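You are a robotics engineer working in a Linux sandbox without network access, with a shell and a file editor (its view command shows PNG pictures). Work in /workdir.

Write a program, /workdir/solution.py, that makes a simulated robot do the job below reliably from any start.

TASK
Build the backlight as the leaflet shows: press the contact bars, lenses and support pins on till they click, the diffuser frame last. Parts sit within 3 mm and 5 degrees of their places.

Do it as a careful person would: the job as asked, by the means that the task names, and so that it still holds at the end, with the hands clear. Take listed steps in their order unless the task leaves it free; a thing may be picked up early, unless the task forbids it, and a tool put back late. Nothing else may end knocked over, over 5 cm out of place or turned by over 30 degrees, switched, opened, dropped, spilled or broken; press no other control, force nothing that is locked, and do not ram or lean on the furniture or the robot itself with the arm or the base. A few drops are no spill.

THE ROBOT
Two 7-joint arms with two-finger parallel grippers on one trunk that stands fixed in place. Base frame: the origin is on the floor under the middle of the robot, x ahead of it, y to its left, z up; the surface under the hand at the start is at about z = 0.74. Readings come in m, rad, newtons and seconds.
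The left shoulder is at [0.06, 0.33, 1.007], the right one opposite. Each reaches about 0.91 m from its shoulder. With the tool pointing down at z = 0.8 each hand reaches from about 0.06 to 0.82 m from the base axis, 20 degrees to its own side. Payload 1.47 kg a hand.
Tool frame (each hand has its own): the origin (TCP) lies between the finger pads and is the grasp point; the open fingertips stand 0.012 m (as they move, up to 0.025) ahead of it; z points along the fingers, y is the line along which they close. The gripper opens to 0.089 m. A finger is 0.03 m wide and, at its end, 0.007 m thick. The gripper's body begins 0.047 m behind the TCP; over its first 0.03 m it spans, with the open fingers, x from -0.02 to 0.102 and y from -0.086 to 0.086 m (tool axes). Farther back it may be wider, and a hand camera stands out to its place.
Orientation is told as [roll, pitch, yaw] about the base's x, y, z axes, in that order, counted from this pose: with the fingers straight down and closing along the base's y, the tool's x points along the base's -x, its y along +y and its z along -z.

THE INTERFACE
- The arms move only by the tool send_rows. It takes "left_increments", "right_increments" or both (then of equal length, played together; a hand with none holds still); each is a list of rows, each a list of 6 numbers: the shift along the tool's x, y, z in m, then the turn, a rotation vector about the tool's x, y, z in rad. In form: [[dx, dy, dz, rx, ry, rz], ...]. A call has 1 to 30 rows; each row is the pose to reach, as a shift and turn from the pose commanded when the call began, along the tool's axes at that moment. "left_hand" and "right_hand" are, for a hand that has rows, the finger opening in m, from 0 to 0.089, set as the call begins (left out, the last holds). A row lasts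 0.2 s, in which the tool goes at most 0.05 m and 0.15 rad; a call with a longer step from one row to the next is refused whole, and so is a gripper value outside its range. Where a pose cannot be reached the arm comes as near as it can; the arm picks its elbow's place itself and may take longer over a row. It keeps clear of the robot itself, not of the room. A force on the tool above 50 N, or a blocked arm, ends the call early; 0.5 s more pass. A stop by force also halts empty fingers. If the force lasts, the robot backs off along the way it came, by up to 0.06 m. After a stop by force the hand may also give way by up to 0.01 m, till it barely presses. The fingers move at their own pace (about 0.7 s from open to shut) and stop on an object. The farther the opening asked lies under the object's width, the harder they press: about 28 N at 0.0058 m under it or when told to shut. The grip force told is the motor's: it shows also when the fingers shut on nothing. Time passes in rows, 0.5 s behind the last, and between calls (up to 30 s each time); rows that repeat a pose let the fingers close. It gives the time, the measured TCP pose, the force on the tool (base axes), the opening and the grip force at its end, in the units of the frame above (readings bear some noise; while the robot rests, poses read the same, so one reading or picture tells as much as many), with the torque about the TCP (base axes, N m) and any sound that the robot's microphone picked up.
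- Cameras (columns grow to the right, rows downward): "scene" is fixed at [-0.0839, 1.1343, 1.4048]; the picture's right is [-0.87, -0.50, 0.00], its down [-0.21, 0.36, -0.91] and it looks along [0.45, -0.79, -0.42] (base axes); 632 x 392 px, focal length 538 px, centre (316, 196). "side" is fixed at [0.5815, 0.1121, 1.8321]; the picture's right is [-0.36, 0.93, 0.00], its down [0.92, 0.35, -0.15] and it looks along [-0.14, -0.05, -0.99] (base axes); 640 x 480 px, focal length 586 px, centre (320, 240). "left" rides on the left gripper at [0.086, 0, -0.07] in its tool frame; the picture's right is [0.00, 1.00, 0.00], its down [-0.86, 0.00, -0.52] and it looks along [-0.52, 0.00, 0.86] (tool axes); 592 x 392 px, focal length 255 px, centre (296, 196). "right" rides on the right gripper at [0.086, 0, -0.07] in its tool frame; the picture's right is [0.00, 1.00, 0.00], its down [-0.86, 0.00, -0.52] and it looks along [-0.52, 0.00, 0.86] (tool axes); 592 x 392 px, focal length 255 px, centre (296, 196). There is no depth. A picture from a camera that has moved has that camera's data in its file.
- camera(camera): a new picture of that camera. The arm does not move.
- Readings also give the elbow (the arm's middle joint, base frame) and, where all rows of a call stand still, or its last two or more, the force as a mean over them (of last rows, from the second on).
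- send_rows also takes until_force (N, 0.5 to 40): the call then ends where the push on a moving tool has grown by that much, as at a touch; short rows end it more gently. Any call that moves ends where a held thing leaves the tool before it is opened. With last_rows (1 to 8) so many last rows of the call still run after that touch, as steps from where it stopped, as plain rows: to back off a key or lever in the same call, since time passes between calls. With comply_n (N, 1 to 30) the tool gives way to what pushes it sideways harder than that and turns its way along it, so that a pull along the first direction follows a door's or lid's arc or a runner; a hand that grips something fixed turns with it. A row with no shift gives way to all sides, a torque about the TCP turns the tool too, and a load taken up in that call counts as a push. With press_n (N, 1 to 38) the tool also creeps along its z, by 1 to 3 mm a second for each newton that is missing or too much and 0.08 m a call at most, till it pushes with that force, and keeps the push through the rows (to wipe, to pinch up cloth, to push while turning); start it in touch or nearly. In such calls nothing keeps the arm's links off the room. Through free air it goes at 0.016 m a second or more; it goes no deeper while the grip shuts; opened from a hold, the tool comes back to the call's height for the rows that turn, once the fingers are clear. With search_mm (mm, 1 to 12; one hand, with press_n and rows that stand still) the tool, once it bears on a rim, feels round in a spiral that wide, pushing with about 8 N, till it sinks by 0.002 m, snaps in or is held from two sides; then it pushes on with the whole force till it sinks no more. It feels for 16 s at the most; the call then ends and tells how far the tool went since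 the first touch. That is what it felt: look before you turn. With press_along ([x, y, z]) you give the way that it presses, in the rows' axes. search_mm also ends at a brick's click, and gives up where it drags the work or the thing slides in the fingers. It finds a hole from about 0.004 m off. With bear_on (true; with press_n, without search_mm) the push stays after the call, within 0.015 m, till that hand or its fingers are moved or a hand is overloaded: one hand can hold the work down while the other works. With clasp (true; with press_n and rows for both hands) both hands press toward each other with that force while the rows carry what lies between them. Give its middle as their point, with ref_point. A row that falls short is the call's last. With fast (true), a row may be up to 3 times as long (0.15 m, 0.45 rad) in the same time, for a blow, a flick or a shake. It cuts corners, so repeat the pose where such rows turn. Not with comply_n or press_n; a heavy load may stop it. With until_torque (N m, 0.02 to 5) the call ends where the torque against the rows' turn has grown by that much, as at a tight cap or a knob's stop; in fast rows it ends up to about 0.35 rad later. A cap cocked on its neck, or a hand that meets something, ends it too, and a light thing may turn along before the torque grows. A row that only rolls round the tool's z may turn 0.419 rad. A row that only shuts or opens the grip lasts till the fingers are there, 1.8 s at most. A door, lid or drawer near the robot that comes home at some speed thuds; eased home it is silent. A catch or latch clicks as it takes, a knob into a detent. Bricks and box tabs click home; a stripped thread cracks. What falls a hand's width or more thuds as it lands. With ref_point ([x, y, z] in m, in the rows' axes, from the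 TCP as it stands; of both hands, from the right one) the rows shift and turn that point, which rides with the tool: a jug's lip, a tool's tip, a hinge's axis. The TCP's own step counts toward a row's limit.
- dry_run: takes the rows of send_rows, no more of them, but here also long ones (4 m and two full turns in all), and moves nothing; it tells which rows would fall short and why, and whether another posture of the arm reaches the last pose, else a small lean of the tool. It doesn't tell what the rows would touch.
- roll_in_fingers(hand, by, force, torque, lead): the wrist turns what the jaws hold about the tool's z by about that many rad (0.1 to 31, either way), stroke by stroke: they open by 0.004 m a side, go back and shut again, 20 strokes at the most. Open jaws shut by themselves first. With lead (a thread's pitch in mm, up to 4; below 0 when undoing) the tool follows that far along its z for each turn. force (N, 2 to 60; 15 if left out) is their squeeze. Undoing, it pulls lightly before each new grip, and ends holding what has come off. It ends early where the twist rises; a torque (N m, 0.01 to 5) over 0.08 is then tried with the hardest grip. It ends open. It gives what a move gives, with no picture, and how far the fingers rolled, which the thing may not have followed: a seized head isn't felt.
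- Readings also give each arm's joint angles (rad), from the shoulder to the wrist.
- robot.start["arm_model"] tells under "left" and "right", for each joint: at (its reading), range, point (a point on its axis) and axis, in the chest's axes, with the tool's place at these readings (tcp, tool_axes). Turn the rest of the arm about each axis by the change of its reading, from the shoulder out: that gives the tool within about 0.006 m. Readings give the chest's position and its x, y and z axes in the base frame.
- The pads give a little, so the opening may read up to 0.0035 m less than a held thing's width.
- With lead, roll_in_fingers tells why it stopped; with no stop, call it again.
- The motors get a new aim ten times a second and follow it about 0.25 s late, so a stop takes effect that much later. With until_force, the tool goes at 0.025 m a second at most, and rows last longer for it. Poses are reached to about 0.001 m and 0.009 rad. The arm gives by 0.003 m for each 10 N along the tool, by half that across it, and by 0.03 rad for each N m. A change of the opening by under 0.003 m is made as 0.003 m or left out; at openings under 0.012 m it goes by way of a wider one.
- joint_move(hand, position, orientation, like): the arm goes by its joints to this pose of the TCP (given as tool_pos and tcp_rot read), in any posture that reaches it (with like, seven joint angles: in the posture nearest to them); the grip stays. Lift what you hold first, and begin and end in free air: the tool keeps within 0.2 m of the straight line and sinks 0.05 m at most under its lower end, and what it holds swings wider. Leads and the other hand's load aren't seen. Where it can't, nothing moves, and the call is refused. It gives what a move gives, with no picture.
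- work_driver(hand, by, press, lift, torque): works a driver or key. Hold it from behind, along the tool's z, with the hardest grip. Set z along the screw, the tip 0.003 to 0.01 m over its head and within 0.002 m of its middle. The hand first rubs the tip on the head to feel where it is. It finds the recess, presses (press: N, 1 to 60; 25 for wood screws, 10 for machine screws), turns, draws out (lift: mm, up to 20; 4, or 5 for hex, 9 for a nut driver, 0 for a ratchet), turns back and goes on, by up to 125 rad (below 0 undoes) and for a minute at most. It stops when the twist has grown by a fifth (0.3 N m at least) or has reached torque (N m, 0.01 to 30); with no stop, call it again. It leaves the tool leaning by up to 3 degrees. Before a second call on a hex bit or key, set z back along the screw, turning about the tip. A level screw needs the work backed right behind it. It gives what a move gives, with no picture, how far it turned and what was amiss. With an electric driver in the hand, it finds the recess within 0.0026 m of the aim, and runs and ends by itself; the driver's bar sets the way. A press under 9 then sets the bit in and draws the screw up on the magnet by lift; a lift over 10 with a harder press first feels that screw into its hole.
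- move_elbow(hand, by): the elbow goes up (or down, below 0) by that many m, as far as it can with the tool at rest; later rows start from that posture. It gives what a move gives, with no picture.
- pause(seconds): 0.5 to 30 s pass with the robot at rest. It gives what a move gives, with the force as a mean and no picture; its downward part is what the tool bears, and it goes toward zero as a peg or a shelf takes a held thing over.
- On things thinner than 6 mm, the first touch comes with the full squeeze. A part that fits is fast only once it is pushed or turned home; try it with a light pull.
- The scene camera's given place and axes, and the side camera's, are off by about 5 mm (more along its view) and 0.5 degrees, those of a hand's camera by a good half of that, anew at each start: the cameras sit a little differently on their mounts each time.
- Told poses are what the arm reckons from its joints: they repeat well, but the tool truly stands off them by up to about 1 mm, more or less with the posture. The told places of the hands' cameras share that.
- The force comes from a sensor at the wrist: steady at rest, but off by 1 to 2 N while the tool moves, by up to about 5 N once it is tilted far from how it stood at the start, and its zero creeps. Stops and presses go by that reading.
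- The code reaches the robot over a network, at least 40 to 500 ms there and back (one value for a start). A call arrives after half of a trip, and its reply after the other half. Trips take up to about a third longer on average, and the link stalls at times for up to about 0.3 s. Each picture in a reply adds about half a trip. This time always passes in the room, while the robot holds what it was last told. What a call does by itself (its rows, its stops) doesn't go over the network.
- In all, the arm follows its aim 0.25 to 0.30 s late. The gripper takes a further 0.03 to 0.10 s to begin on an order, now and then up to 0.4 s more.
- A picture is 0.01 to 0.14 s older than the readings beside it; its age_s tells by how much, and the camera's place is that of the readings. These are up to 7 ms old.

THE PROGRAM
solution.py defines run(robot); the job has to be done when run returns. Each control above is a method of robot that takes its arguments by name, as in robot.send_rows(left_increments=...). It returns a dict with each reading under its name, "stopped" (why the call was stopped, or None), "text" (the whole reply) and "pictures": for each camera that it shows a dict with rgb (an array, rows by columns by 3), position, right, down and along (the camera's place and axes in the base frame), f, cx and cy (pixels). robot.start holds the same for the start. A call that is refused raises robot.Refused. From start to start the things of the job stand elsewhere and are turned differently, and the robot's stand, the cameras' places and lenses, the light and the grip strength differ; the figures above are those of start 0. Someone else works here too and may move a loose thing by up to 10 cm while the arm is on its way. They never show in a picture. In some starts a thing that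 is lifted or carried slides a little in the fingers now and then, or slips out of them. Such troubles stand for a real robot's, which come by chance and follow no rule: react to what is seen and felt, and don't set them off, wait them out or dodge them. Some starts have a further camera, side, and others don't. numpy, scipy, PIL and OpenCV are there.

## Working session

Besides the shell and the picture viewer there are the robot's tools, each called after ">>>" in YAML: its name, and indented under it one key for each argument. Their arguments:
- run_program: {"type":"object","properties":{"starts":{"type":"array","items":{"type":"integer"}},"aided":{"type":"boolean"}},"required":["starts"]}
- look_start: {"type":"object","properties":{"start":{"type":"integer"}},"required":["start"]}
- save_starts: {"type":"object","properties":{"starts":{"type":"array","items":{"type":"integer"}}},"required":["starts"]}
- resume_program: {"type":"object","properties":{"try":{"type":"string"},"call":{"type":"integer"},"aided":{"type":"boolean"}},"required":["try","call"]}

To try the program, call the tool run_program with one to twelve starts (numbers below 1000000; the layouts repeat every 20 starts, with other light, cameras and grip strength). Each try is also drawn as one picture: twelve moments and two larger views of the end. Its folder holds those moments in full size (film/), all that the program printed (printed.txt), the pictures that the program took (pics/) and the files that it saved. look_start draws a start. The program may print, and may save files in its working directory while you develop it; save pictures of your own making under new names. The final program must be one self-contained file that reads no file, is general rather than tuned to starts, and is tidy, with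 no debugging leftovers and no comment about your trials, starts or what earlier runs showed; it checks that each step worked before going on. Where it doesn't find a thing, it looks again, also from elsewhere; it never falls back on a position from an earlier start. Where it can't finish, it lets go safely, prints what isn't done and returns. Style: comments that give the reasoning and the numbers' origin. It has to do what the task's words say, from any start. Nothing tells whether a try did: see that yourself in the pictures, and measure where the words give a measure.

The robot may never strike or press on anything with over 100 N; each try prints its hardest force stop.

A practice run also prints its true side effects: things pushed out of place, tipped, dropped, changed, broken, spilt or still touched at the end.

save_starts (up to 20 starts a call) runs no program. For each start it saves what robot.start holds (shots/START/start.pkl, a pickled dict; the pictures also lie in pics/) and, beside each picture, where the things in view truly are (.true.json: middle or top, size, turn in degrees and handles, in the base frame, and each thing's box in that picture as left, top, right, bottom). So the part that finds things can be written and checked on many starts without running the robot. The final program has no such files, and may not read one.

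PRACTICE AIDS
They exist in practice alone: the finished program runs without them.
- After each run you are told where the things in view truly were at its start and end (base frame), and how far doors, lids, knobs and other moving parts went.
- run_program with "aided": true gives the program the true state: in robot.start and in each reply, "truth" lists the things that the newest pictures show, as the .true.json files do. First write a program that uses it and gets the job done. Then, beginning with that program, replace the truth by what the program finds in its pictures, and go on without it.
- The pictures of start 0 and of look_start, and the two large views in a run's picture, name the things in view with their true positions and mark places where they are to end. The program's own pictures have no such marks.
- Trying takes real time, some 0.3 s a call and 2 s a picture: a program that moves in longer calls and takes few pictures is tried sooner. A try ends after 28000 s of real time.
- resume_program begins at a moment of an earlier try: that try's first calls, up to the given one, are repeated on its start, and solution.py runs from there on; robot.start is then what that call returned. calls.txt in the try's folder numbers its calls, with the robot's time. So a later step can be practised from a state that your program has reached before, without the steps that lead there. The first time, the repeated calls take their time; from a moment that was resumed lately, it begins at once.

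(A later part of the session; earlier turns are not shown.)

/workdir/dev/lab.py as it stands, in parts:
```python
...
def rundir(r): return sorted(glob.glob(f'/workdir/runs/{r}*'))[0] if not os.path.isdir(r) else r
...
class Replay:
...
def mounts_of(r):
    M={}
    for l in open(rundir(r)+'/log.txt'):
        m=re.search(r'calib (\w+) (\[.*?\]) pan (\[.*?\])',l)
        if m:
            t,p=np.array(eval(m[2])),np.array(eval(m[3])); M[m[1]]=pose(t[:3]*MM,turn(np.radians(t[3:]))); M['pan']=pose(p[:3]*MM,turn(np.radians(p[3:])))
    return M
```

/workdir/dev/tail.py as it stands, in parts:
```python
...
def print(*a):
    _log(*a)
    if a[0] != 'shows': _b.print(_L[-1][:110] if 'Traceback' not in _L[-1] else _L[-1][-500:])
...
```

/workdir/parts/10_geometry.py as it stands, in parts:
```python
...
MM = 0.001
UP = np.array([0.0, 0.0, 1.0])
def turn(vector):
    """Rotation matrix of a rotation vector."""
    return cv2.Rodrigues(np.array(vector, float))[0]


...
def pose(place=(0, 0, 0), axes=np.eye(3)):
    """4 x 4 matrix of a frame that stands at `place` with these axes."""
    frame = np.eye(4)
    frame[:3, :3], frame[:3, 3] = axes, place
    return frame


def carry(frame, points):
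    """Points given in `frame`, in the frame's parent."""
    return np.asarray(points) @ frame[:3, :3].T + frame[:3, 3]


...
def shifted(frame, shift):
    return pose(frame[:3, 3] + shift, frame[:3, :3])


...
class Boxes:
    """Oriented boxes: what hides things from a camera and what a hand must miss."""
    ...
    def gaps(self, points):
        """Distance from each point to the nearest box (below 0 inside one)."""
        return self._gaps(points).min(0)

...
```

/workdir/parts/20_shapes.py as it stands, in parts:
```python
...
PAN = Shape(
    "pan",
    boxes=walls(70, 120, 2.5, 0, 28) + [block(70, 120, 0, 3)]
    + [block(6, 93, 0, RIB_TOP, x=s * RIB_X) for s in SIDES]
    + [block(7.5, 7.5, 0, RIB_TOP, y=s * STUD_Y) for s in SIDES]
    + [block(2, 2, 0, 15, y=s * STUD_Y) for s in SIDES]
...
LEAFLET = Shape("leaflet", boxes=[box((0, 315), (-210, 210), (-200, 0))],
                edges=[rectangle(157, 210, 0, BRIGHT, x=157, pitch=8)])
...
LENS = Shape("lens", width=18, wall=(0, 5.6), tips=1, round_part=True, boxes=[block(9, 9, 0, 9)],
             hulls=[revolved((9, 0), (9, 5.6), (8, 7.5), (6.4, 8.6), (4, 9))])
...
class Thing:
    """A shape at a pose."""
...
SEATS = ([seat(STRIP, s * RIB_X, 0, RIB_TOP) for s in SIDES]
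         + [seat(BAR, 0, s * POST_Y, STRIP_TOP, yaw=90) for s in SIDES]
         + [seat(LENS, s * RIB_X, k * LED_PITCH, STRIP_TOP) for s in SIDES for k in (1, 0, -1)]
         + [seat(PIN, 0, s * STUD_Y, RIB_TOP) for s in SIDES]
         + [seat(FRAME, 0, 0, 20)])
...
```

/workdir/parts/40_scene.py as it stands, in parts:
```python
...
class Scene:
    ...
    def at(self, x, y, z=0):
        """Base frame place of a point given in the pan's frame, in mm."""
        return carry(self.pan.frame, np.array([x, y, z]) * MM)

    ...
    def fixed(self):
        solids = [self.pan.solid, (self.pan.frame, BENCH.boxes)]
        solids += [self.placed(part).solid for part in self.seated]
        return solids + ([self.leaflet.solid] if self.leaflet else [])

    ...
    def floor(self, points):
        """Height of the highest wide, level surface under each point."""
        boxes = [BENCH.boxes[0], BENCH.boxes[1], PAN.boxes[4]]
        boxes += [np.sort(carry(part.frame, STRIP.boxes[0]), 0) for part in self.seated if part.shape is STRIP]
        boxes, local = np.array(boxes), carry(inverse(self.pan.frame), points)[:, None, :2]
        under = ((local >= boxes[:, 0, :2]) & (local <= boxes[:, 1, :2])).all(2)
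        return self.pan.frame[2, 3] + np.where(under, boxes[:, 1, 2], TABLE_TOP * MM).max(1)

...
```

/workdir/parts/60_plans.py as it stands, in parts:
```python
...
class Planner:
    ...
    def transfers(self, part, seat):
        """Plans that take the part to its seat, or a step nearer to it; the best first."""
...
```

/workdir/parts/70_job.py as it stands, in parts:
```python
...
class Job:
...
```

```bash
cd /workdir; ls runs | tail -12; cat dev/lg.sh; for s in 121 122; do echo == $s; grep -v "^\[[0-9]* p[0-9]* [0-9]*s\]     \(send_rows\|dry_run\|joint\)" runs/021_start$s/log.txt | cut -c1-170 | head -70; done
```

```text
020_start103
020_start105
020_start109
020_start112
020_start114
020_start115
020_start117
020_start119
021_start121
021_start122
021_start127
021_start130
#!/bin/bash
# lg.sh run pattern [width]
grep -E "$2" /workdir/runs/$1*/log.txt -h | cut -c1-${3:-200}
== 121
[17 p5 23s] calib right [-2.89, -0.99, 0.15, -0.06, 0.21, 0.09] pan [473.3, 4.8, 749.8, 0.0, 0.0, 0.0]  TRUE pan err[0.3, -0.2, -0.2] t0 y-90.0
[31 p9 49s] calib left [-1.27, 1.87, -1.86, 0.12, 0.03, -0.17] pan [473.4, 5.1, 750.0, 0.0, 0.0, 0.0]  TRUE pan err[0.4, 0.1, 0.0] t0 y-90.0
[31 p9 49s] leaflet [156.1, 20.9, -3.2, 1.6, -55.7, 2.9] True
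[37 p11 81s] confirm strip [353.9, 4.9, 760.6] t0 h0.0 -> strip [354.5, 5.2, 760.5] t0 h0.0 s0.88  TRUE strip err[0.5, 0.2, 0.5] t0 y-90.0
[40 p11 90s]   plan left seat [0.0, 0.0, 0.0] open27 grip [355.0, 5.0, 781.0] yaw-270 lean0 release [506.0, 5.0, 782.0] yaw-270 lean0
[41 p12 90s]   refit True strip [354.3, 4.6, 760.8] t0 h-0.0  TRUE strip err[0.3, -0.4, 0.8] t0 y-90.0
[45 p12 97s]   picked [-0.1, 0.0, 21.9, 127.3, -127.3, -0.0] w 0.018
[46 p12 98s] DROP strip [436.6, 5.2, 815.0] t0 h-0.1 rel [-37.0, 0.0, 65.0]
[52 p13 107s] look_over True pin[403,-211] lens[473,-249] lens[352,-153] lens[473,-196] bar[329,233] strip[307,5] frame[505,342]
[55 p14 117s] look_over True frame[504,341] bar[356,400]
[62 p16 130s] confirm strip [420.9, 20.0, 754.4] t0 h0.1 -> None  TRUE strip err[0.9, 14.0, -0.6] t180 y-90.0
[70 p18 150s] confirm strip [418.7, -6.9, 754.5] t0 h0.1 -> None  TRUE strip err[-1.3, -12.9, -0.5] t180 y-90.0
[77 p20 171s] confirm strip [306.6, 5.4, 760.7] t0 h0.0 -> strip [306.5, 5.0, 760.3] t0 h0.0 s0.84  TRUE strip err[0.5, 0.0, 0.3] t0 y-90.0
[80 p20 188s]   plan left seat [0.0, 0.0, 0.0] open27 grip [306.0, 5.0, 781.0] yaw-270 lean0 release [506.0, 5.0, 782.0] yaw-270 lean0
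[81 p21 188s]   refit True strip [306.2, 4.7, 760.9] t0 h0.0  TRUE strip err[0.2, -0.3, 0.9] t0 y-90.0
[87 p21 197s]   picked [0.4, -0.0, 22.2, 127.3, -127.3, -0.0] w 0.018
[88 p21 198s] DROP strip [351.7, 4.8, 814.6] t0 h0.2 rel [-122.0, -0.0, 65.0]
[94 p22 206s] look_over True strip[352,5] bar[329,233]
[100 p24 218s] confirm strip [351.8, 4.9, 760.6] t0 h0.5 -> strip [351.8, 5.0, 760.1] t0 h0.4 s0.85  TRUE strip err[0.8, -0.0, 0.1] t0 y-90.0
[106 p26 236s] confirm strip [351.8, 5.0, 760.1] t0 h0.4 -> strip [351.9, 5.0, 760.3] t0 h0.4 s0.86  TRUE strip err[0.9, 0.0, 0.3] t0 y-90.0
[109 p26 250s]   plan left seat [0.0, 0.0, 0.0] open27 grip [352.0, 5.0, 781.0] yaw-270 lean0 release [506.0, 5.0, 782.0] yaw-270 lean0
[110 p27 250s]   refit True strip [351.6, 4.8, 760.7] t0 h0.4  TRUE strip err[0.6, -0.2, 0.7] t0 y-90.0
[118 p27 260s]   picked [0.8, 0.0, 21.8, 127.3, -127.3, -0.0] w 0.018
[119 p27 262s] DROP strip [433.5, 4.7, 814.4] t0 h0.5 rel [-40.0, -0.0, 64.0]
[125 p28 270s] look_over True frame[505,343]
[128 p29 278s] look_over True 
[134 p31 290s] confirm strip [411.1, -22.0, 778.8] t0 h0.1 -> None  TRUE strip err[-13.9, -27.0, 20.8] t161 y-90.0
[139 p32 309s] look_over True pin[316,-281] lens[529,-305] lens[578,-389]
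[144 p33 321s] look_over True frame[504,341] bar[328,232] bar[355,400]
[149 p34 335s] look_over True 
[154 p35 348s] look_over True bar[356,400]
[159 p36 360s] look_over True 
[164 p37 372s] look_over True 
[164 p37 372s] look_over False 
[167 p38 382s] look_over True bar[329,233]
[170 p39 391s] look_over True 
[173 p40 400s] look_over True bar[329,232]
[178 p41 413s] look_over True 
[183 p42 424s] look_over True 
[186 p43 435s] look_over True 
[191 p44 450s] look_over True 
[196 p45 463s] look_over True 
[201 p46 477s] look_over True 
[206 p47 489s] look_over True 
[209 p48 500s] look_over True frame[504,341]
[209 p48 500s] look_over False 
[216 p50 516s] confirm strip [424.6, 0.1, 753.9] t0 h-0.1 -> None  TRUE strip err[-0.4, -4.9, -4.1] t161 y-90.0
[216 p50 516s] look_over False 
[220 p51 535s] look_over True pin[314,-283]
[223 p52 545s] look_over True bar[329,233]
[226 p53 557s] look_over True 
[229 p54 567s] look_over True frame[504,341]
[234 p55 580s] look_over True 
[237 p56 590s] look_over True 
[242 p57 605s] look_over True 
[245 p58 615s] look_over True 
[248 p59 624s] look_over True 
[253 p60 636s] look_over True 
[256 p61 646s] look_over True 
[256 p61 646s] look_over False 
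[263 p63 659s] confirm strip [424.6, -2.1, 753.9] t0 h-0.0 -> None  TRUE strip err[-0.4, -7.1, -4.1] t161 y-90.0
[263 p63 659s] look_over False 
[263 p63 659s] GiveUp no LED strip is to be found
[266 p63 677s] Not fitted: 2 x LED strip, 2 x contact bar, 6 x lens, 2 x support pin, 1 x diffuser frame.
[266 p63 677s] cpu {'t': 677, 'calibrate': 8, 'take_in': 304, 'get_ready': 32, 'confirm': 4, 'choose': 0, 'refit': 0, 'lower': 0, 'pick': 0, 'look_over': 198} 336
== 122
[17 p5 24s] calib right [-0.19, -0.46, 3.85, -0.17, 0.2, 0.07] pan [523.0, -45.0, 749.8, 0.0, 0.0, -0.0]  TRUE pan err[0.0, 0.0, -0.2] t0 y-90.0
[31 p9 53s] calib left [-1.79, 0.2, -3.81, -0.22, 0.06, 0.08] pan [522.9, -44.9, 749.7, 0.0, 0.0, -0.0]  TRUE pan err[-0.1, 0.1, -0.3] t0 y-90.0
[31 p9 53s] leaflet [157.4, 23.7, -2.5, 1.2, -55.7, 2.2] True
[37 p11 85s] confirm strip [403.6, -44.8, 760.2] t0 h-0.1 -> strip [403.8, -44.8, 759.9] t0 h0.0 s0.89  TRUE strip err[-0.2, 0.2, -0.1] t0 y-90.0
[40 p11 94s]   plan left seat [0.0, 0.0, 0.0] open27 grip [404.0, -45.0, 781.0] yaw-270 lean0 release [556.0, -45.0, 781.0] yaw90 lean0
[41 p12 94s]   refit True strip [403.7, -45.0, 760.3] t0 h-0.1  TRUE strip err[-0.3, -0.0, 0.3] t0 y-90.0
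[47 p12 102s]   picked [-0.1, -0.0, 22.0, 127.3, -127.3, -0.0] w 0.018
[48 p12 104s] DROP strip [435.7, -44.7, 814.8] t0 h0.1 rel [-87.0, 0.0, 65.0]
[54 p13 112s] look_over True pin[453,-261] lens[377,-178] lens[336,-287] lens[523,-246] bar[348,165] lens[523,-301] strip[356,-45] frame[534,244] strip[436,-45] bar[380,2
[61 p15 125s] confirm strip [435.7, -44.6, 751.1] t0 h0.4 -> strip [435.4, -44.4, 751.0] t0 h0.5 s0.93  TRUE strip err[-0.6, -0.4, 0.0] t0 y-90.0
[69 p17 146s] confirm strip [435.4, -44.4, 751.0] t0 h0.5 -> strip [435.6, -44.3, 750.9] t0 h0.5 s0.95  TRUE strip err[-0.4, -0.3, -0.1] t0 y-90.0
[69 p17 146s]   plan None
[77 p19 167s] confirm lens [435.0, 19.0, 754.2] t180 h180.0 -> None  TRUE lens err[58.0, 196.0, 0.2] t0 y36.0
[77 p19 167s] Setback no grip fits the LED strip where it lies
[84 p21 187s] confirm strip [355.7, -44.6, 760.3] t0 h-0.1 -> strip [355.7, -45.0, 759.9] t0 h-0.0 s0.93  TRUE strip err[-0.3, -0.0, -0.1] t0 y-90.0
[87 p21 202s]   plan left seat [0.0, 0.0, 0.0] open27 grip [356.0, -45.0, 781.0] yaw90 lean0 release [556.0, -45.0, 781.0] yaw90 lean0
[88 p22 202s]   refit True strip [355.7, -45.1, 760.2] t0 h-0.1  TRUE strip err[-0.3, -0.1, 0.2] t0 y-90.0
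[92 p22 209s]   picked [-0.0, 0.0, 21.3, 127.3, -127.3, -0.0] w 0.018
[93 p22 211s] DROP strip [476.0, -44.7, 815.3] t0 h-0.2 rel [-47.0, 0.0, 66.0]
[99 p23 220s] look_over True strip[436,-44] pin[432,-132] bar[350,165] pin[432,39]
[102 p24 230s] look_over True bar[379,276]
[109 p26 245s] confirm strip [435.6, -44.3, 750.9] t0 h0.5 -> strip [435.5, -44.4, 751.0] t0 h0.5 s0.95  TRUE strip err[-0.5, -0.4, 0.0] t0 y-90.0
[109 p26 245s]   plan None
[109 p26 245s] Setback no grip fits the LED strip where it lies
[117 p28 265s] confirm strip [435.5, -44.4, 751.0] t0 h0.5 -> strip [435.2, -44.4, 750.9] t0 h0.5 s0.93  TRUE strip err[-0.8, -0.4, -0.1] t0 y-90.0
[117 p28 265s]   plan None
[117 p28 265s] Setback no grip fits the LED strip where it lies
[125 p30 285s] confirm strip [435.2, -44.4, 750.9] t0 h0.5 -> strip [435.4, -44.2, 750.6] t0 h0.5 s0.93  TRUE strip err[-0.6, -0.2, -0.4] t0 y-90.0
[125 p30 285s]   plan None
[125 p30 285s] Setback no grip fits the LED strip where it lies
[133 p32 304s] confirm strip [435.4, -44.2, 750.6] t0 h0.5 -> strip [435.4, -44.5, 750.9] t0 h0.5 s0.95  TRUE strip err[-0.6, -0.5, -0.1] t0 y-90.0
[133 p32 304s]   plan None
[133 p32 304s] Setback no grip fits the LED strip where it lies
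[141 p34 324s] confirm strip [435.4, -44.5, 750.9] t0 h0.5 -> strip [435.3, -44.3, 751.2] t0 h0.5 s0.95  TRUE strip err[-0.7, -0.3, 0.2] t0 y-90.0
[141 p34 324s]   plan None
[141 p34 324s] Setback no grip fits the LED strip where it lies
[141 p34 324s] GiveUp rounds
[144 p34 341s] Not fitted: 2 x LED strip, 2 x contact bar, 6 x lens, 2 x support pin, 1 x diffuser frame.
[144 p34 341s] cpu {'t': 341, 'calibrate': 9, 'take_in': 146, 'get_ready': 32, 'confirm': 5, 'choose': 0, 'refit': 0, 'lower': 0, 'pick': 0, 'look_over': 18} 166
```

```bash
cd /workdir; grep -H -E "slipped|leaves the tool|left the tool|came off|lost" runs/01[1-9]*/log.txt runs/020*/log.txt | cut -c1-220 | sed 's/runs\///; s/\/log.txt//' | head -70
```

```text
019_start72:[321 p54 570s]     send_rows  stopped in row 5 (right hand): the held thing left the tool; the commanded pose is now the measured one [444.8, -29.3, 831.5] [0.7, 0.1, 0.7]
019_start72:[321 p54 570s] Setback: the right arm fell short: stopped in row 5 (right hand): the held thing left the tool; the commanded pose is now the measured one.
020_start103:[365 p65 700s]     send_rows  stopped in row 11 (right hand): the held thing left the tool; the commanded pose is now the measured one [337.7, -127.6, 831.7] [-0.2, 0.9, 0.1]
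020_start103:[365 p65 700s] Setback: the right arm was stopped in row 11 (right hand): the held thing left the tool; the commanded pose is now the measured one.
020_start109:[286 p50 526s]     send_rows  stopped in row 9 (right hand): the held thing left the tool; the commanded pose is now the measured one [568.7, -62.2, 830.8] [0.3, -0.3, 0.6]
020_start109:[286 p50 526s] Setback: the right arm was stopped in row 9 (right hand): the held thing left the tool; the commanded pose is now the measured one.
020_start112:[369 p63 674s]     send_rows  stopped in row 4 (right hand): the held thing left the tool; the commanded pose is now the measured one [364.6, -5.2, 816.2] [0.4, -0.2, -1.3]
020_start112:[369 p63 674s] Setback: the right arm was stopped in row 4 (right hand): the held thing left the tool; the commanded pose is now the measured one.
020_start112:[400 p69 731s]     send_rows  stopped in row 4 (right hand): the held thing left the tool; the commanded pose is now the measured one [404.3, -33.6, 831.5] [-0.2, 0.0, -0.4]
020_start112:[400 p69 731s] Setback: the right arm was stopped in row 4 (right hand): the held thing left the tool; the commanded pose is now the measured one.
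020_start115:[123 p24 248s]     send_rows  stopped in row 8 (left hand): the held thing left the tool; the commanded pose is now the measured one [364.6, 12.4, 832.6] [0.0, -0.4, 0.2]
020_start115:[123 p24 248s] Setback: the left arm was stopped in row 8 (left hand): the held thing left the tool; the commanded pose is now the measured one.
020_start119:[468 p77 734s]     send_rows  stopped in row 7 (left hand): the held thing left the tool; the commanded pose is now the measured one [357.7, 148.9, 857.0] [-1.2, -0.1, -0.9]
020_start119:[468 p77 734s] Setback: the left arm was stopped in row 7 (left hand): the held thing left the tool; the commanded pose is now the measured one.
```

```bash
cd /workdir; for s in 127 130; do echo == $s; grep -v "^\[[0-9]* p[0-9]* [0-9]*s\]     \(send_rows\|dry_run\|joint\)" runs/021_start$s/log.txt | grep -v look_over | cut -c1-170 | head -45; done
```

```text
== 127
[17 p5 24s] calib right [-1.5, 0.9, 6.11, -0.24, -0.28, -0.11] pan [622.8, 5.4, 749.8, 0.0, 0.0, 0.0]  TRUE pan err[-0.2, 0.4, -0.2] t0 y-90.0
[31 p9 53s] calib left [-1.85, 0.79, 1.37, -0.21, 0.21, -0.09] pan [623.4, 5.7, 749.7, 0.0, 0.0, 0.1]  TRUE pan err[0.4, 0.7, -0.3] t0 y-90.0
[31 p9 53s] leaflet [150.8, 83.5, -3.1, -2.5, -55.7, -4.8] True
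[37 p11 86s] confirm strip [504.1, 5.5, 760.5] t0 h0.1 -> strip [504.5, 5.6, 760.4] t0 h0.1 s0.83  TRUE strip err[0.5, 0.6, 0.4] t0 y-90.0
[40 p11 95s]   plan left seat [0.0, 0.0, 0.0] open27 grip [505.0, 6.0, 781.0] yaw-270 lean0 release [656.0, 6.0, 781.0] yaw-270 lean0
[41 p12 95s]   refit True strip [504.4, 5.4, 760.7] t0 h0.1  TRUE strip err[0.4, 0.4, 0.7] t0 y-90.0
[49 p12 105s]   picked [0.0, -0.0, 21.7, 127.3, -127.3, -0.0] w 0.0179
[50 p12 107s] DROP strip [580.2, 5.5, 815.3] t0 h0.0 rel [-43.0, -0.0, 66.0]
[65 p16 138s] confirm strip [574.9, -44.3, 767.3] t5 h-1.1 -> None  TRUE strip err[-1.1, -49.2, 9.3] t20 y-90.0
[71 p18 158s] confirm strip [456.5, 5.7, 760.7] t0 h-0.0 -> strip [456.7, 5.5, 760.2] t4 h0.1 s0.91  TRUE strip err[0.8, 0.5, 0.2] t0 y-90.0
[74 p18 175s]   plan left seat [0.0, 0.0, 0.0] open27 grip [458.0, 6.0, 781.0] yaw-270 lean-0 release [656.0, 6.0, 781.0] yaw-270 lean0
[75 p19 175s]   refit True strip [456.7, 5.2, 760.7] t4 h0.1  TRUE strip err[0.8, 0.2, 0.7] t0 y-90.0
[80 p19 183s]   picked [-0.1, 0.0, 21.5, 127.3, -127.3, 0.0] w 0.0179
[80 p19 183s] REFUSED send_rows row 4 steps farther than a row can; nothing moved
[82 p19 186s]   lower from [456.6, 5.8, 779.2]
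[92 p21 201s] confirm strip [456.5, 5.2, 760.2] t5 h0.0 -> strip [456.7, 5.3, 760.3] t0 h-0.0 s0.85  TRUE strip err[0.7, 0.3, 0.3] t0 y-90.0
[95 p21 217s]   plan left seat [0.0, 0.0, 0.0] open27 grip [457.0, 5.0, 781.0] yaw90 lean0 release [656.0, 6.0, 781.0] yaw-270 lean0
[96 p22 217s]   refit True strip [456.5, 5.0, 760.7] t0 h-0.0  TRUE strip err[0.5, -0.0, 0.7] t0 y-90.0
[100 p22 224s]   picked [0.2, -0.0, 22.1, 127.3, -127.3, 0.0] w 0.0179
[101 p22 225s] DROP strip [541.0, 5.4, 814.9] t0 h0.0 rel [-82.0, -0.0, 65.0]
[114 p25 250s] confirm strip [541.6, 5.9, 751.3] t0 h-0.1 -> strip [541.5, 5.9, 751.2] t0 h-0.0 s0.86  TRUE strip err[0.5, 0.9, 0.2] t0 y-90.0
[122 p27 272s] confirm strip [541.5, 5.9, 751.2] t0 h-0.0 -> strip [541.5, 5.9, 751.3] t0 h-0.1 s0.88  TRUE strip err[0.5, 0.9, 0.3] t0 y-90.0
[122 p27 272s]   plan None
[130 p29 296s] confirm lens [541.6, 69.7, 754.2] t180 h180.0 -> None  TRUE lens err[-81.4, 264.7, 0.2] t0 y-90.0
[130 p29 296s] Setback no grip fits the LED strip where it lies
[138 p31 319s] confirm strip [541.5, 5.9, 751.3] t0 h-0.1 -> strip [541.6, 5.8, 751.1] t0 h-0.1 s0.86  TRUE strip err[0.6, 0.8, 0.1] t0 y-90.0
[138 p31 319s]   plan None
[138 p31 319s] Setback no grip fits the LED strip where it lies
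[146 p33 342s] confirm strip [541.6, 5.8, 751.1] t0 h-0.1 -> strip [541.6, 5.8, 751.3] t0 h-0.0 s0.89  TRUE strip err[0.6, 0.8, 0.3] t0 y-90.0
[146 p33 342s]   plan None
[154 p35 366s] confirm lens [541.3, -58.1, 754.2] t180 h180.0 -> None  TRUE pin err[-11.7, 151.9, -4.8] t0 y-90.0
[154 p35 366s] Setback no grip fits the LED strip where it lies
[162 p37 390s] confirm strip [541.6, 5.8, 751.3] t0 h-0.0 -> strip [541.6, 5.9, 751.1] t0 h-0.1 s0.87  TRUE strip err[0.6, 0.9, 0.1] t0 y-90.0
[162 p37 390s]   plan None
[162 p37 390s] Setback no grip fits the LED strip where it lies
[170 p39 412s] confirm strip [541.6, 5.9, 751.1] t0 h-0.1 -> strip [541.6, 5.8, 751.1] t0 h-0.1 s0.87  TRUE strip err[0.6, 0.8, 0.1] t0 y-90.0
[170 p39 412s]   plan None
[170 p39 412s] Setback no grip fits the LED strip where it lies
[178 p41 434s] confirm strip [541.6, 5.8, 751.1] t0 h-0.1 -> strip [541.4, 5.9, 751.0] t0 h0.0 s0.86  TRUE strip err[0.4, 0.9, -0.0] t0 y-90.0
[178 p41 434s]   plan None
[178 p41 434s] Setback no grip fits the LED strip where it lies
[178 p41 434s] GiveUp rounds
[181 p41 455s] Not fitted: 2 x LED strip, 2 x contact bar, 6 x lens, 2 x support pin, 1 x diffuser frame.
== 130
[17 p5 25s] calib right [-0.94, -1.27, -3.47, 0.21, -0.16, 0.02] pan [473.2, -95.1, 750.1, 0.0, 0.0, 0.0]  TRUE pan err[0.2, -0.1, 0.1] t0 y-90.0
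[31 p9 54s] calib left [0.25, 0.01, -3.41, -0.35, 0.0, 0.32] pan [473.2, -94.3, 749.5, 0.0, 0.0, -0.0]  TRUE pan err[0.2, 0.7, -0.5] t0 y-90.0
[31 p9 54s] leaflet [169.5, 67.2, -1.7, 4.3, -55.6, 8.2] True
[37 p11 86s] confirm strip [353.6, -94.2, 760.2] t0 h0.1 -> strip [354.4, -94.4, 760.0] t0 h0.1 s0.89  TRUE strip err[0.4, 0.6, 0.0] t0 y-90.0
[42 p11 103s]   plan right seat [0.0, 0.0, 0.0] open27 grip [354.0, -94.0, 781.0] yaw-270 lean0 release [506.0, -94.0, 781.0] yaw90 lean0
[43 p12 103s]   refit True strip [354.0, -95.1, 760.9] t0 h0.1  TRUE strip err[-0.0, -0.1, 0.9] t0 y-90.0
[49 p12 113s]   picked [-0.1, -0.0, 22.0, 127.3, -127.3, 0.0] w 0.018
[50 p12 115s] DROP strip [478.4, -94.8, 814.5] t0 h0.1 rel [5.0, -0.0, 65.0]
[65 p16 146s] confirm strip [305.6, -94.3, 760.2] t0 h0.1 -> strip [306.0, -95.0, 760.0] t5 h0.1 s0.90  TRUE strip err[0.1, 0.0, -0.0] t0 y-90.0
[68 p16 162s]   plan right seat [0.0, 0.0, 0.0] open27 grip [308.0, -95.0, 781.0] yaw-270 lean-0 release [506.0, -94.0, 781.0] yaw90 lean0
[69 p17 162s]   refit True strip [306.1, -95.2, 760.8] t5 h-0.0  TRUE strip err[0.1, -0.2, 0.8] t0 y-90.0
[77 p17 173s]   picked [0.2, -0.0, 21.5, 127.3, -127.3, 0.0] w 0.018
[77 p17 173s] REFUSED send_rows row 4 steps farther than a row can; nothing moved
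[79 p17 176s]   lower from [306.1, -95.0, 779.1]
[89 p19 192s] confirm strip [305.8, -95.2, 759.7] t5 h0.0 -> strip [306.2, -95.1, 760.1] t0 h0.0 s0.83  TRUE strip err[0.2, -0.1, 0.1] t0 y-90.0
[92 p19 208s]   plan right seat [0.0, 0.0, 0.0] open27 grip [306.0, -95.0, 781.0] yaw-90 lean0 release [506.0, -94.0, 781.0] yaw-90 lean-0
[93 p20 208s]   refit True strip [305.9, -94.5, 760.5] t0 h0.0  TRUE strip err[-0.1, 0.5, 0.5] t0 y-90.0
[97 p20 216s]   picked [0.2, -0.0, 22.1, -127.3, -127.3, -0.0] w 0.018
[98 p20 218s] DROP strip [442.3, -94.0, 814.6] t0 h-0.2 rel [-31.0, 0.0, 65.0]
[110 p23 239s] confirm strip [442.5, -46.5, 771.2] t4 h-1.1 -> strip [442.9, -47.4, 768.4] t3 h-1.5 s0.63  TRUE strip err[0.9, 47.6, 2.4] t3 y-91.0
[116 p25 258s] confirm strip [442.9, -47.4, 768.4] t3 h-1.5 -> strip [442.9, -47.4, 768.0] t5 h-1.3 s0.61  TRUE strip err[1.0, 47.5, 2.0] t3 y-91.0
[119 p25 275s]   plan right seat [0.0, 0.0, 0.0] open27 grip [444.0, -48.0, 789.0] yaw89 lean-3 release [506.0, -94.0, 781.0] yaw90 lean-0
[120 p26 275s]   refit True strip [443.2, -47.5, 768.5] t5 h-1.3  TRUE strip err[1.3, 47.4, 2.5] t3 y-91.0
[124 p26 283s]   picked [-0.0, 0.0, 21.5, -127.3, 127.3, 0.0] w 0.018
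[126 p27 285s]   held s0.54 [-0.1, -0.1, 21.1, -127.2, 127.2, 0.1]  TRUE strip err[14.2, 0.7, 24.8] t161 y-90.0 pan [472.8, -94.5, 750.0, 0.0, 0.0, -0.0]
[129 p27 288s]   lower from [506.0, -94.7, 776.0]
[132 p28 292s]   held s0.43 [-1.4, -0.1, 21.1, 124.8, -125.4, -4.9]  TRUE strip err[14.5, 2.0, 25.3] t180 y-90.0 pan [472.8, -94.5, 750.4, 0.0, 0.0, 0.1]
[133 p28 294s]   lower from [505.5, -94.3, 775.5]
[136 p29 296s]   held s0.51 [-0.4, -0.1, 20.4, 124.3, -124.4, -6.4]  TRUE strip err[14.4, -0.8, 26.6] t180 y-90.0 pan [472.7, -94.6, 750.3, 0.0, 0.0, 0.0]
[137 p29 297s]   lower from [506.0, -93.0, 776.6]
[140 p30 302s]   held s0.42 [-2.1, -0.1, 20.5, 122.1, -122.7, -10.3]  TRUE strip err[14.7, 4.1, 25.6] t180 y-90.0 pan [472.7, -94.5, 750.5, 0.0, 0.0, 0.1]
[142 p30 304s]   lower from [505.8, -95.9, 775.4]
[145 p31 307s]   held s0.48 [-1.0, -0.1, 19.6, 121.6, -121.7, -11.7]  TRUE strip err[14.5, -1.6, 27.5] t180 y-90.0 pan [472.5, -94.4, 750.4, 0.0, 0.0, 0.2]
[148 p31 310s]   lower from [507.3, -94.6, 776.0]
[151 p32 315s]   held s0.35 [-2.4, -0.3, 19.3, 121.0, -121.9, -12.0]  TRUE strip err[17.2, 2.2, 26.7] t180 y-90.0 pan [472.9, -94.4, 750.1, 0.0, 0.0, 0.2]
[152 p32 316s]   lower from [504.1, -94.1, 774.8]
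[155 p33 320s]   held s0.37 [-3.1, -0.1, 19.6, 120.0, -120.7, -14.1]  TRUE strip err[13.9, 0.2, 25.8] t180 y-90.0 pan [472.6, -94.5, 750.5, 0.0, 0.0, 0.1]
[158 p33 323s]   lower from [507.4, -93.2, 775.7]
[161 p34 326s]   held s0.45 [-2.5, -0.1, 19.6, 119.5, -120.1, -15.2]  TRUE strip err[16.7, 0.4, 26.0] t180 y-90.0 pan [472.4, -94.5, 750.3, 0.0, 0.0, 0.1]
[166 p34 331s]   lower from [503.4, -95.5, 775.8]
[169 p35 333s]   held s0.48 [-1.7, -0.1, 19.0, 119.2, -119.5, -16.0]  TRUE strip err[14.0, -3.2, 26.5] t180 y-90.0 pan [472.7, -94.3, 750.3, 0.0, 0.0, 0.2]
[170 p35 335s]   lower from [507.0, -95.9, 775.6]
[172 p35 338s] Setback something lies on the LED strip's seat
[174 p35 342s]   lower from [443.0, -46.0, 789.0]
[184 p37 356s] confirm strip [444.0, -45.4, 777.5] t13 h-1.2 -> None  TRUE strip err[-2.9, 49.8, 15.5] t57 y-90.0
```

```bash
cd /workdir; cat dev/ed.py; cat dev/lab.py | head -120; cat dev/t31.py
```

```text
def sub(f, a, b, n=1):
    f = path(f); s = open(f).read(); assert s.count(a) == n, (f, a, s.count(a)); open(f, 'w').write(s.replace(a, b))
def cut(f, a, b, new):
    f = path(f); s = open(f).read(); i = s.index(a); j = s.index(b, i) if b else len(s); open(f, 'w').write(s[:i] + new + s[j:])
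def path(f):
    import glob
    return glob.glob(f'/workdir/parts/*{f}.py')[0] if '/' not in f else f
import glob,pickle,sys,time,json,os
exec(''.join(open(f).read() for f in sorted(glob.glob('/workdir/parts/*.py'))))
np.set_printoptions(precision=2,suppress=True,linewidth=160)
R0=np.diag([-1.,1,-1])
def told(P): return pose(P['position'],turn(rotation_vector(np.column_stack([P['right'],P['down'],P['along']]))))
def load(f): return pickle.load(open(f,'rb'))
def oldview(f,mount=np.eye(4),h='right'):
    P=load(f); s=P['state']; tool=pose(s[h+'_tool_pos'],Rotation.from_euler('xyz',s[h+'_tcp_rot']).as_matrix()@R0)
    v=View(P,tool,inverse(tool)@told(P)@mount,s[h+'_grip_width']); v.truth=P.get('truth'); v.name=f[-12:-4]; return v
def from_truth(t):
    sh={'led strip':STRIP,'contact bar':BAR,'led lens':LENS,'support pin':PIN,'diffuser frame':FRAME,'backlight pan':PAN}.get(t['name'])
    if sh is None: return None
    hz={STRIP:2,BAR:5.5,LENS:4.5,PIN:8.75,FRAME:11,PAN:14}[sh]*MM; a=np.radians(t['yaw'])
    R=turn([0,0,a+(0 if sh is BAR or sh.round else np.pi/2)])
    if t['tilt'] and sh.round: R=R@turn([0,np.radians(t['tilt']),0])
    return Thing(sh,pose(np.array(t['centre'])-hz*R[:,2],R))
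def overlay(v,things,cover=(),sc=2,crop=None,boxes=(),shaded=False,gamma=.7):
    im=cv2.resize(v.rgb,None,fx=sc,fy=sc,interpolation=cv2.INTER_CUBIC); im=(np.clip(im/255,0,1)**gamma*255).astype('uint8')[:,:,::-1].copy()
    S=lambda p:tuple(np.round(((p+.5)*sc-.5)*16).astype(int))
    for t in things:
        p,n,l=v.edges(t,cover,shaded)
        if not len(p): continue
        o,c=v.match(p,n,l,2)
        for q,oo,cc in zip(v.project(p),o,c): cv2.circle(im,S(q),12,(0,255,0) if abs(oo)<.7 and cc>.4 else (0,0,255),-1,cv2.LINE_AA,4)
    for F,B in boxes:
        for b in B:
            c=carry(F,corners_of(b))
            for i in range(8):
                for j in(1,2,4):
                    if not i&j:
                        L=np.linspace(c[i],c[i|j],20); L=L[v.local(L)[:,2]>.02]
                        if len(L)>1: cv2.line(im,S(v.project(L[0])),S(v.project(L[-1])),(255,0,255),1,cv2.LINE_AA,4)
    if crop is not None:
        (u,w),r=v.project(np.array(crop[0])),crop[1]; im=cv2.getRectSubPix(im,(2*r*sc,2*r*sc),(float(u*sc),float(w*sc)))
    cv2.putText(im,getattr(v,'name',''),(3,12),0,.45,(0,255,255),1)
    return im
def save(ims,n,f='/workdir/pics/m.png'):
    h=max(i.shape[0] for i in ims); w=max(i.shape[1] for i in ims)
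    W=np.zeros((h*((len(ims)+n-1)//n),w*n,3),np.uint8)
    for k,i in enumerate(ims): W[k//n*h:k//n*h+i.shape[0],k%n*w:k%n*w+i.shape[1]]=i
    cv2.imwrite(f,W)
def tw(F): return np.r_[F[:3,3]*1000,np.degrees(Rotation.from_matrix(F[:3,:3]).as_rotvec())]
def rundir(r): return sorted(glob.glob(f'/workdir/runs/{r}*'))[0] if not os.path.isdir(r) else r
import zlib
def picfiles(r): return sorted((f for f in glob.glob(rundir(r)+'/pics/*.png') if not os.path.basename(f).startswith('000_')),key=lambda f:int(os.path.basename(f).split('_')[0]))
def loadrec(r): return pickle.loads(zlib.decompress(open(rundir(r)+'/rec.pkl','rb').read()))
def decode(rep,r):
    rep=dict(rep); rep['pictures']={c:dict(p,rgb=cv2.imread(picfiles(r)[p['rgb']])[:,:,::-1].copy()) for c,p in rep['pictures'].items()}; return rep
def jsonviews(r):
    out=[]
    for f in picfiles(r):
        P=json.load(open(f[:-3]+'json')); P['rgb']=cv2.imread(f)[:,:,::-1].copy(); v=View(P,told(P)@inverse(CAMERA),CAMERA,.088); v.name=f'p{len(out)+1}'; out.append(v)
    return out
class recviews:
    """all pictures of a try, made on demand; index = picture number - 1"""
    def __init__(s,r,mounts={}):
        R={}; s.items=[]; s.r=r; s.mounts=mounts; s.files=picfiles(r)
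        for name,args,rep in loadrec(r):
            if isinstance(rep,str): continue
            R.update(rep)
            if name=='camera':
                h=args['camera']; s.items.append((h,pose(R[h+'_tool_pos'],Rotation.from_euler('xyz',R[h+'_tcp_rot']).as_matrix()@R0),R[h+'_grip_width'],rep))
    def __len__(s): return len(s.items)
    def __getitem__(s,k):
        if isinstance(k,slice): return [s[i] for i in range(len(s))[k]]
        h,tool,w,rep=s.items[k]; P=rep['pictures'][h]; P=dict(P,rgb=cv2.imread(s.files[P['rgb']])[:,:,::-1].copy())
        v=View(P,tool,(inverse(tool)@told(P) if os.path.basename(rundir(s.r))<'015' else CAMERA)@s.mounts.get(h,np.eye(4)),w)
        v.truth=rep.get('truth'); v.h=h; v.w=w; v.name=f'p{k+1}'; return v
class End(BaseException): pass
class Replay:
    replay=True
    class Refused(Exception): pass
    def __init__(s,r,stop=10**9): s.log=loadrec(r); s.start=dict(s.log[0][2],pictures={h:json.load(open(f'{rundir(r)}/pics/000_{h}.json')) for h in ('left','right')}); s.k=1; s.r=r; s.stop=stop
    def __getattr__(s,name):
        def call(**a):
            if s.k>=len(s.log) or s.k>s.stop: raise End('end')
            n,args,rep=s.log[s.k]
            if n!=name: raise End(f'diverged at {s.k}: {name} vs {n}')
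            s.k+=1
            if isinstance(rep,str): raise s.Refused(rep)
            return decode(rep,s.r)
        return call
def replay(r,stop=10**9,patch=None):
    """runs the try's own solution.py on its recorded replies; gives its namespace, with the job as J"""
    N={'__name__':'x'}; exec(open(rundir(r)+'/solution.py').read(),N); N['_wrap'](N['Job'],'__init__',lambda _,j,*a:N.update(J=j))
    if patch: patch(N)
    try: N['run'](Replay(r,stop))
    except End as e: print(e)
    return N
def mounts_of(r):
    M={}
    for l in open(rundir(r)+'/log.txt'):
        m=re.search(r'calib (\w+) (\[.*?\]) pan (\[.*?\])',l)
        if m:
            t,p=np.array(eval(m[2])),np.array(eval(m[3])); M[m[1]]=pose(t[:3]*MM,turn(np.radians(t[3:]))); M['pan']=pose(p[:3]*MM,turn(np.radians(p[3:])))
    return M
exec(open('/workdir/dev/lab.py').read())
def desc(T): return f"{T.shape.name.split()[-1]} {(T.middle*1000).round(1)} tilt{np.degrees(T.tilt):.0f} up{np.degrees(angle_between(T.upper,UP)):.1f} s{T.score:.2f} ax{T.axis.round(1)}"
def scene_of(r,n):
    M=mounts_of(r); S=Scene(); S.pan=Thing(PAN,M['pan']); S.seated=SEATS[:n]; S.begin_search()
    m=re.search(r'leaflet (\[.*?\])',open(rundir(r)+'/log.txt').read()); t=np.array(eval(m[1])); S.leaflet=Thing(LEAFLET,S.pan.frame@pose(t[:3]*MM,turn(np.radians(t[3:]))))
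    return S,recviews(r,M)
if __name__=='__main__':
  for r,n,ks,sh in (('020_start115',3,(25,26,34,36,40,47),BAR),('020_start119',12,(78,79,80),FRAME)):
    for k in ks:
        S,V=scene_of(r,n); S.astray=True; t0=time.time(); v=V[k-1]; S.find_long(v,FRAME); sh is BAR and S.find_long(v,BAR)
        print(r,k,f'{time.time()-t0:.1f}s','LOOSE',[desc(t) for t in S.loose if t.shape is sh],'HUNCH',[desc(t) for t in S.leads(sh)[:2]])
    t=(S.candidates(sh) or S.leads(sh))[0]; t0=time.time(); p=S.confirm(t,[V[ks[-2]-1],V[ks[-1]-1]]); print(time.time()-t0); print('confirm',p and desc(p))
  S,V=scene_of('020_start112',12)
  for k in (105,109):
    v=V[k-1]; P=Thing(FRAME,v.tool@pose(np.array([-.3,-70.2,37.2])*MM,turn(np.radians([127.3,-127.3,0])))); s=S.fit_held(P,v); print(k,s,desc(P),[t for t in v.truth if 'frame' in t['name']][0]['centre'])
```

```bash
cd /workdir; cat > dev/t35.py <<'E'
# planner coverage for small parts that fell into the pan
exec(open('/workdir/dev/lab.py').read())
def job_of(r,n):
    R=Replay(r); J=Job(R); M=mounts_of(r); S=J.scene; S.pan=Thing(PAN,M['pan']); S.seated=SEATS[:n]
    m=re.search(r'leaflet (\[.*?\])',open(rundir(r)+'/log.txt').read()); t=np.array(eval(m[1])); S.leaflet=Thing(LEAFLET,S.pan.frame@pose(t[:3]*MM,turn(np.radians(t[3:]))))
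    for a in J.arms: a.aim=a.rest
    return J
def put(S,shape,x,y,tilt,h):
    p=Thing(shape,pose(axes=turn(np.radians(h)*UP)@turn([0,np.radians(tilt),0]))); w=S.at(x,y)
    p.frame=shifted(p.frame,np.r_[(w-p.middle)[:2],S.floor(w[None])[0]-p.bottom]); return p
if __name__=='__main__':
  J=job_of('021_start122',int(sys.argv[1])); S=J.scene; B=Boxes(S.fixed())
  for shape,tilt,h in eval(sys.argv[2]):
    print(shape.name,tilt,h); t0=time.time()
    xs=[-84,-80,-58,-55,-51,-33,-15,-10,0,10,15,33,51,55,58,80,84]
    print('     '+''.join(f'{x:4d}' for x in xs))
    for y in (0,12,24,45,62,80,102,108):
        row=''
        for x in xs:
            p=put(S,shape,x,-y,tilt,h)
            pts=carry(p.frame,shape.corners)+0.3*MM*UP
            if B.gaps(pts).min()<-0.2*MM: row+='   .'; continue
            S.loose=[p]; plan=next(J.planner.transfers(p,SEATS[9 if shape is LENS else 10]),None)
            row+='   X' if plan is None else '   '+plan.purpose[:2][-1]
        print(f'{y:4d} '+row,flush=True)
    print(time.time()-t0)
E
(python dev/t35.py 6 "[(LENS,0,0),(LENS,180,0)]" > /tmp/a.txt 2>&1 &  python dev/t35.py 10 "[(PIN,90,0),(PIN,90,90),(PIN,0,0)]" > /tmp/b.txt 2>&1; wait); cat /tmp/a.txt /tmp/b.txt
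```

```text
lens 0 0
      -84 -80 -58 -55 -51 -33 -15 -10   0  10  15  33  51  55  58  80  84
   0    e   e   X   e   X   e   e   X   e   X   e   .   X   e   X   e   e
  12    e   e   X   e   X   e   X   .   .   .   X   .   X   X   X   e   e
  24    e   e   X   e   X   e   .   .   .   .   .   e   X   X   X   e   e
  45    e   X   X   e   X   e   X   X   e   X   X   e   X   e   X   e   e
  62    e   e   X   X   X   e   X   X   e   X   X   e   X   X   X   e   e
  80    e   X   X   e   X   .   .   .   .   .   .   .   X   e   X   e   e
 102    .   .   X   X   X   .   X   X   X   X   X   .   X   X   X   .   .
 108    .   .   X   X   X   X   X   X   X   X   X   X   X   X   X   .   .
63.82878351211548
lens 180 0
      -84 -80 -58 -55 -51 -33 -15 -10   0  10  15  33  51  55  58  80  84
   0    r   r   X   X   X   r   r   r   r   r   r   .   X   X   X   r   r
  12    r   r   X   X   X   r   X   .   .   .   X   .   X   X   X   r   r
  24    r   r   X   X   X   r   .   .   .   .   .   r   X   X   X   r   r
  45    r   r   X   X   X   r   X   X   r   X   X   r   X   X   X   r   r
  62    r   r   X   X   X   r   X   X   r   X   X   r   X   X   X   r   r
  80    r   X   X   X   .   .   .   .   .   .   .   .   .   X   X   r   r
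 102    .   .   X   X   X   X   X   X   X   X   X   X   X   X   X   .   .
 108    .   .   X   X   X   X   X   X   X   X   X   X   X   X   X   .   .
98.65670442581177
support pin 90 0
      -84 -80 -58 -55 -51 -33 -15 -10   0  10  15  33  51  55  58  80  84
   0    e   e   e   X   .   .   e   e   e   e   .   .   X   .   e   t   t
  12    e   e   X   X   .   .   X   .   .   .   .   .   X   .   e   t   t
  24    e   e   X   X   .   e   .   .   .   .   .   e   X   .   e   t   t
  45    e   e   X   X   .   .   X   X   e   X   .   .   X   .   e   t   t
  62    e   e   X   X   .   .   X   X   e   X   .   .   X   .   e   t   t
  80    e   e   X   X   .   .   .   .   .   .   .   .   X   .   X   t   t
 102    e   .   X   X   X   X   X   X   X   X   X   X   X   .   X   .   t
 108    .   .   X   X   X   X   X   X   X   X   X   X   X   .   X   .   t
101.19675135612488
support pin 90 90
      -84 -80 -58 -55 -51 -33 -15 -10   0  10  15  33  51  55  58  80  84
   0    e   e   X   X   X   .   X   X   t   X   X   .   X   X   X   e   e
  12    e   e   X   X   X   .   X   X   t   X   X   .   X   X   X   e   e
  24    e   e   X   X   X   t   e   .   .   .   e   t   X   X   X   e   e
  45    e   e   X   X   X   .   X   X   t   X   X   .   X   X   X   e   e
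  62    e   e   X   X   X   .   X   X   t   X   X   .   X   X   X   e   e
  80    e   e   X   X   .   .   .   .   .   .   .   .   .   X   X   e   e
 102    .   .   X   X   X   .   X   X   X   X   X   .   X   X   X   .   .
 108    .   .   X   X   X   X   X   X   X   X   X   X   X   X   X   .   .
104.63263988494873
support pin 0 0
      -84 -80 -58 -55 -51 -33 -15 -10   0  10  15  33  51  55  58  80  84
   0    e   e   e   e   e   .   e   e   e   e   e   .   e   e   e   e   e
  12    e   e   X   X   X   .   e   .   .   .   e   .   X   X   X   e   e
  24    e   e   X   X   X   e   e   .   .   .   e   e   X   X   X   e   e
  45    e   e   X   X   X   .   X   X   e   X   X   .   X   X   X   e   e
  62    e   e   X   X   X   .   X   X   e   X   X   .   X   X   X   e   e
  80    e   X   X   X   .   .   .   .   .   .   .   .   .   X   X   e   e
 102    e   .   X   X   X   X   X   X   X   X   X   X   X   X   X   .   e
 108    .   .   X   X   X   X   X   X   X   X   X   X   X   X   X   .   .
109.09813356399536
```

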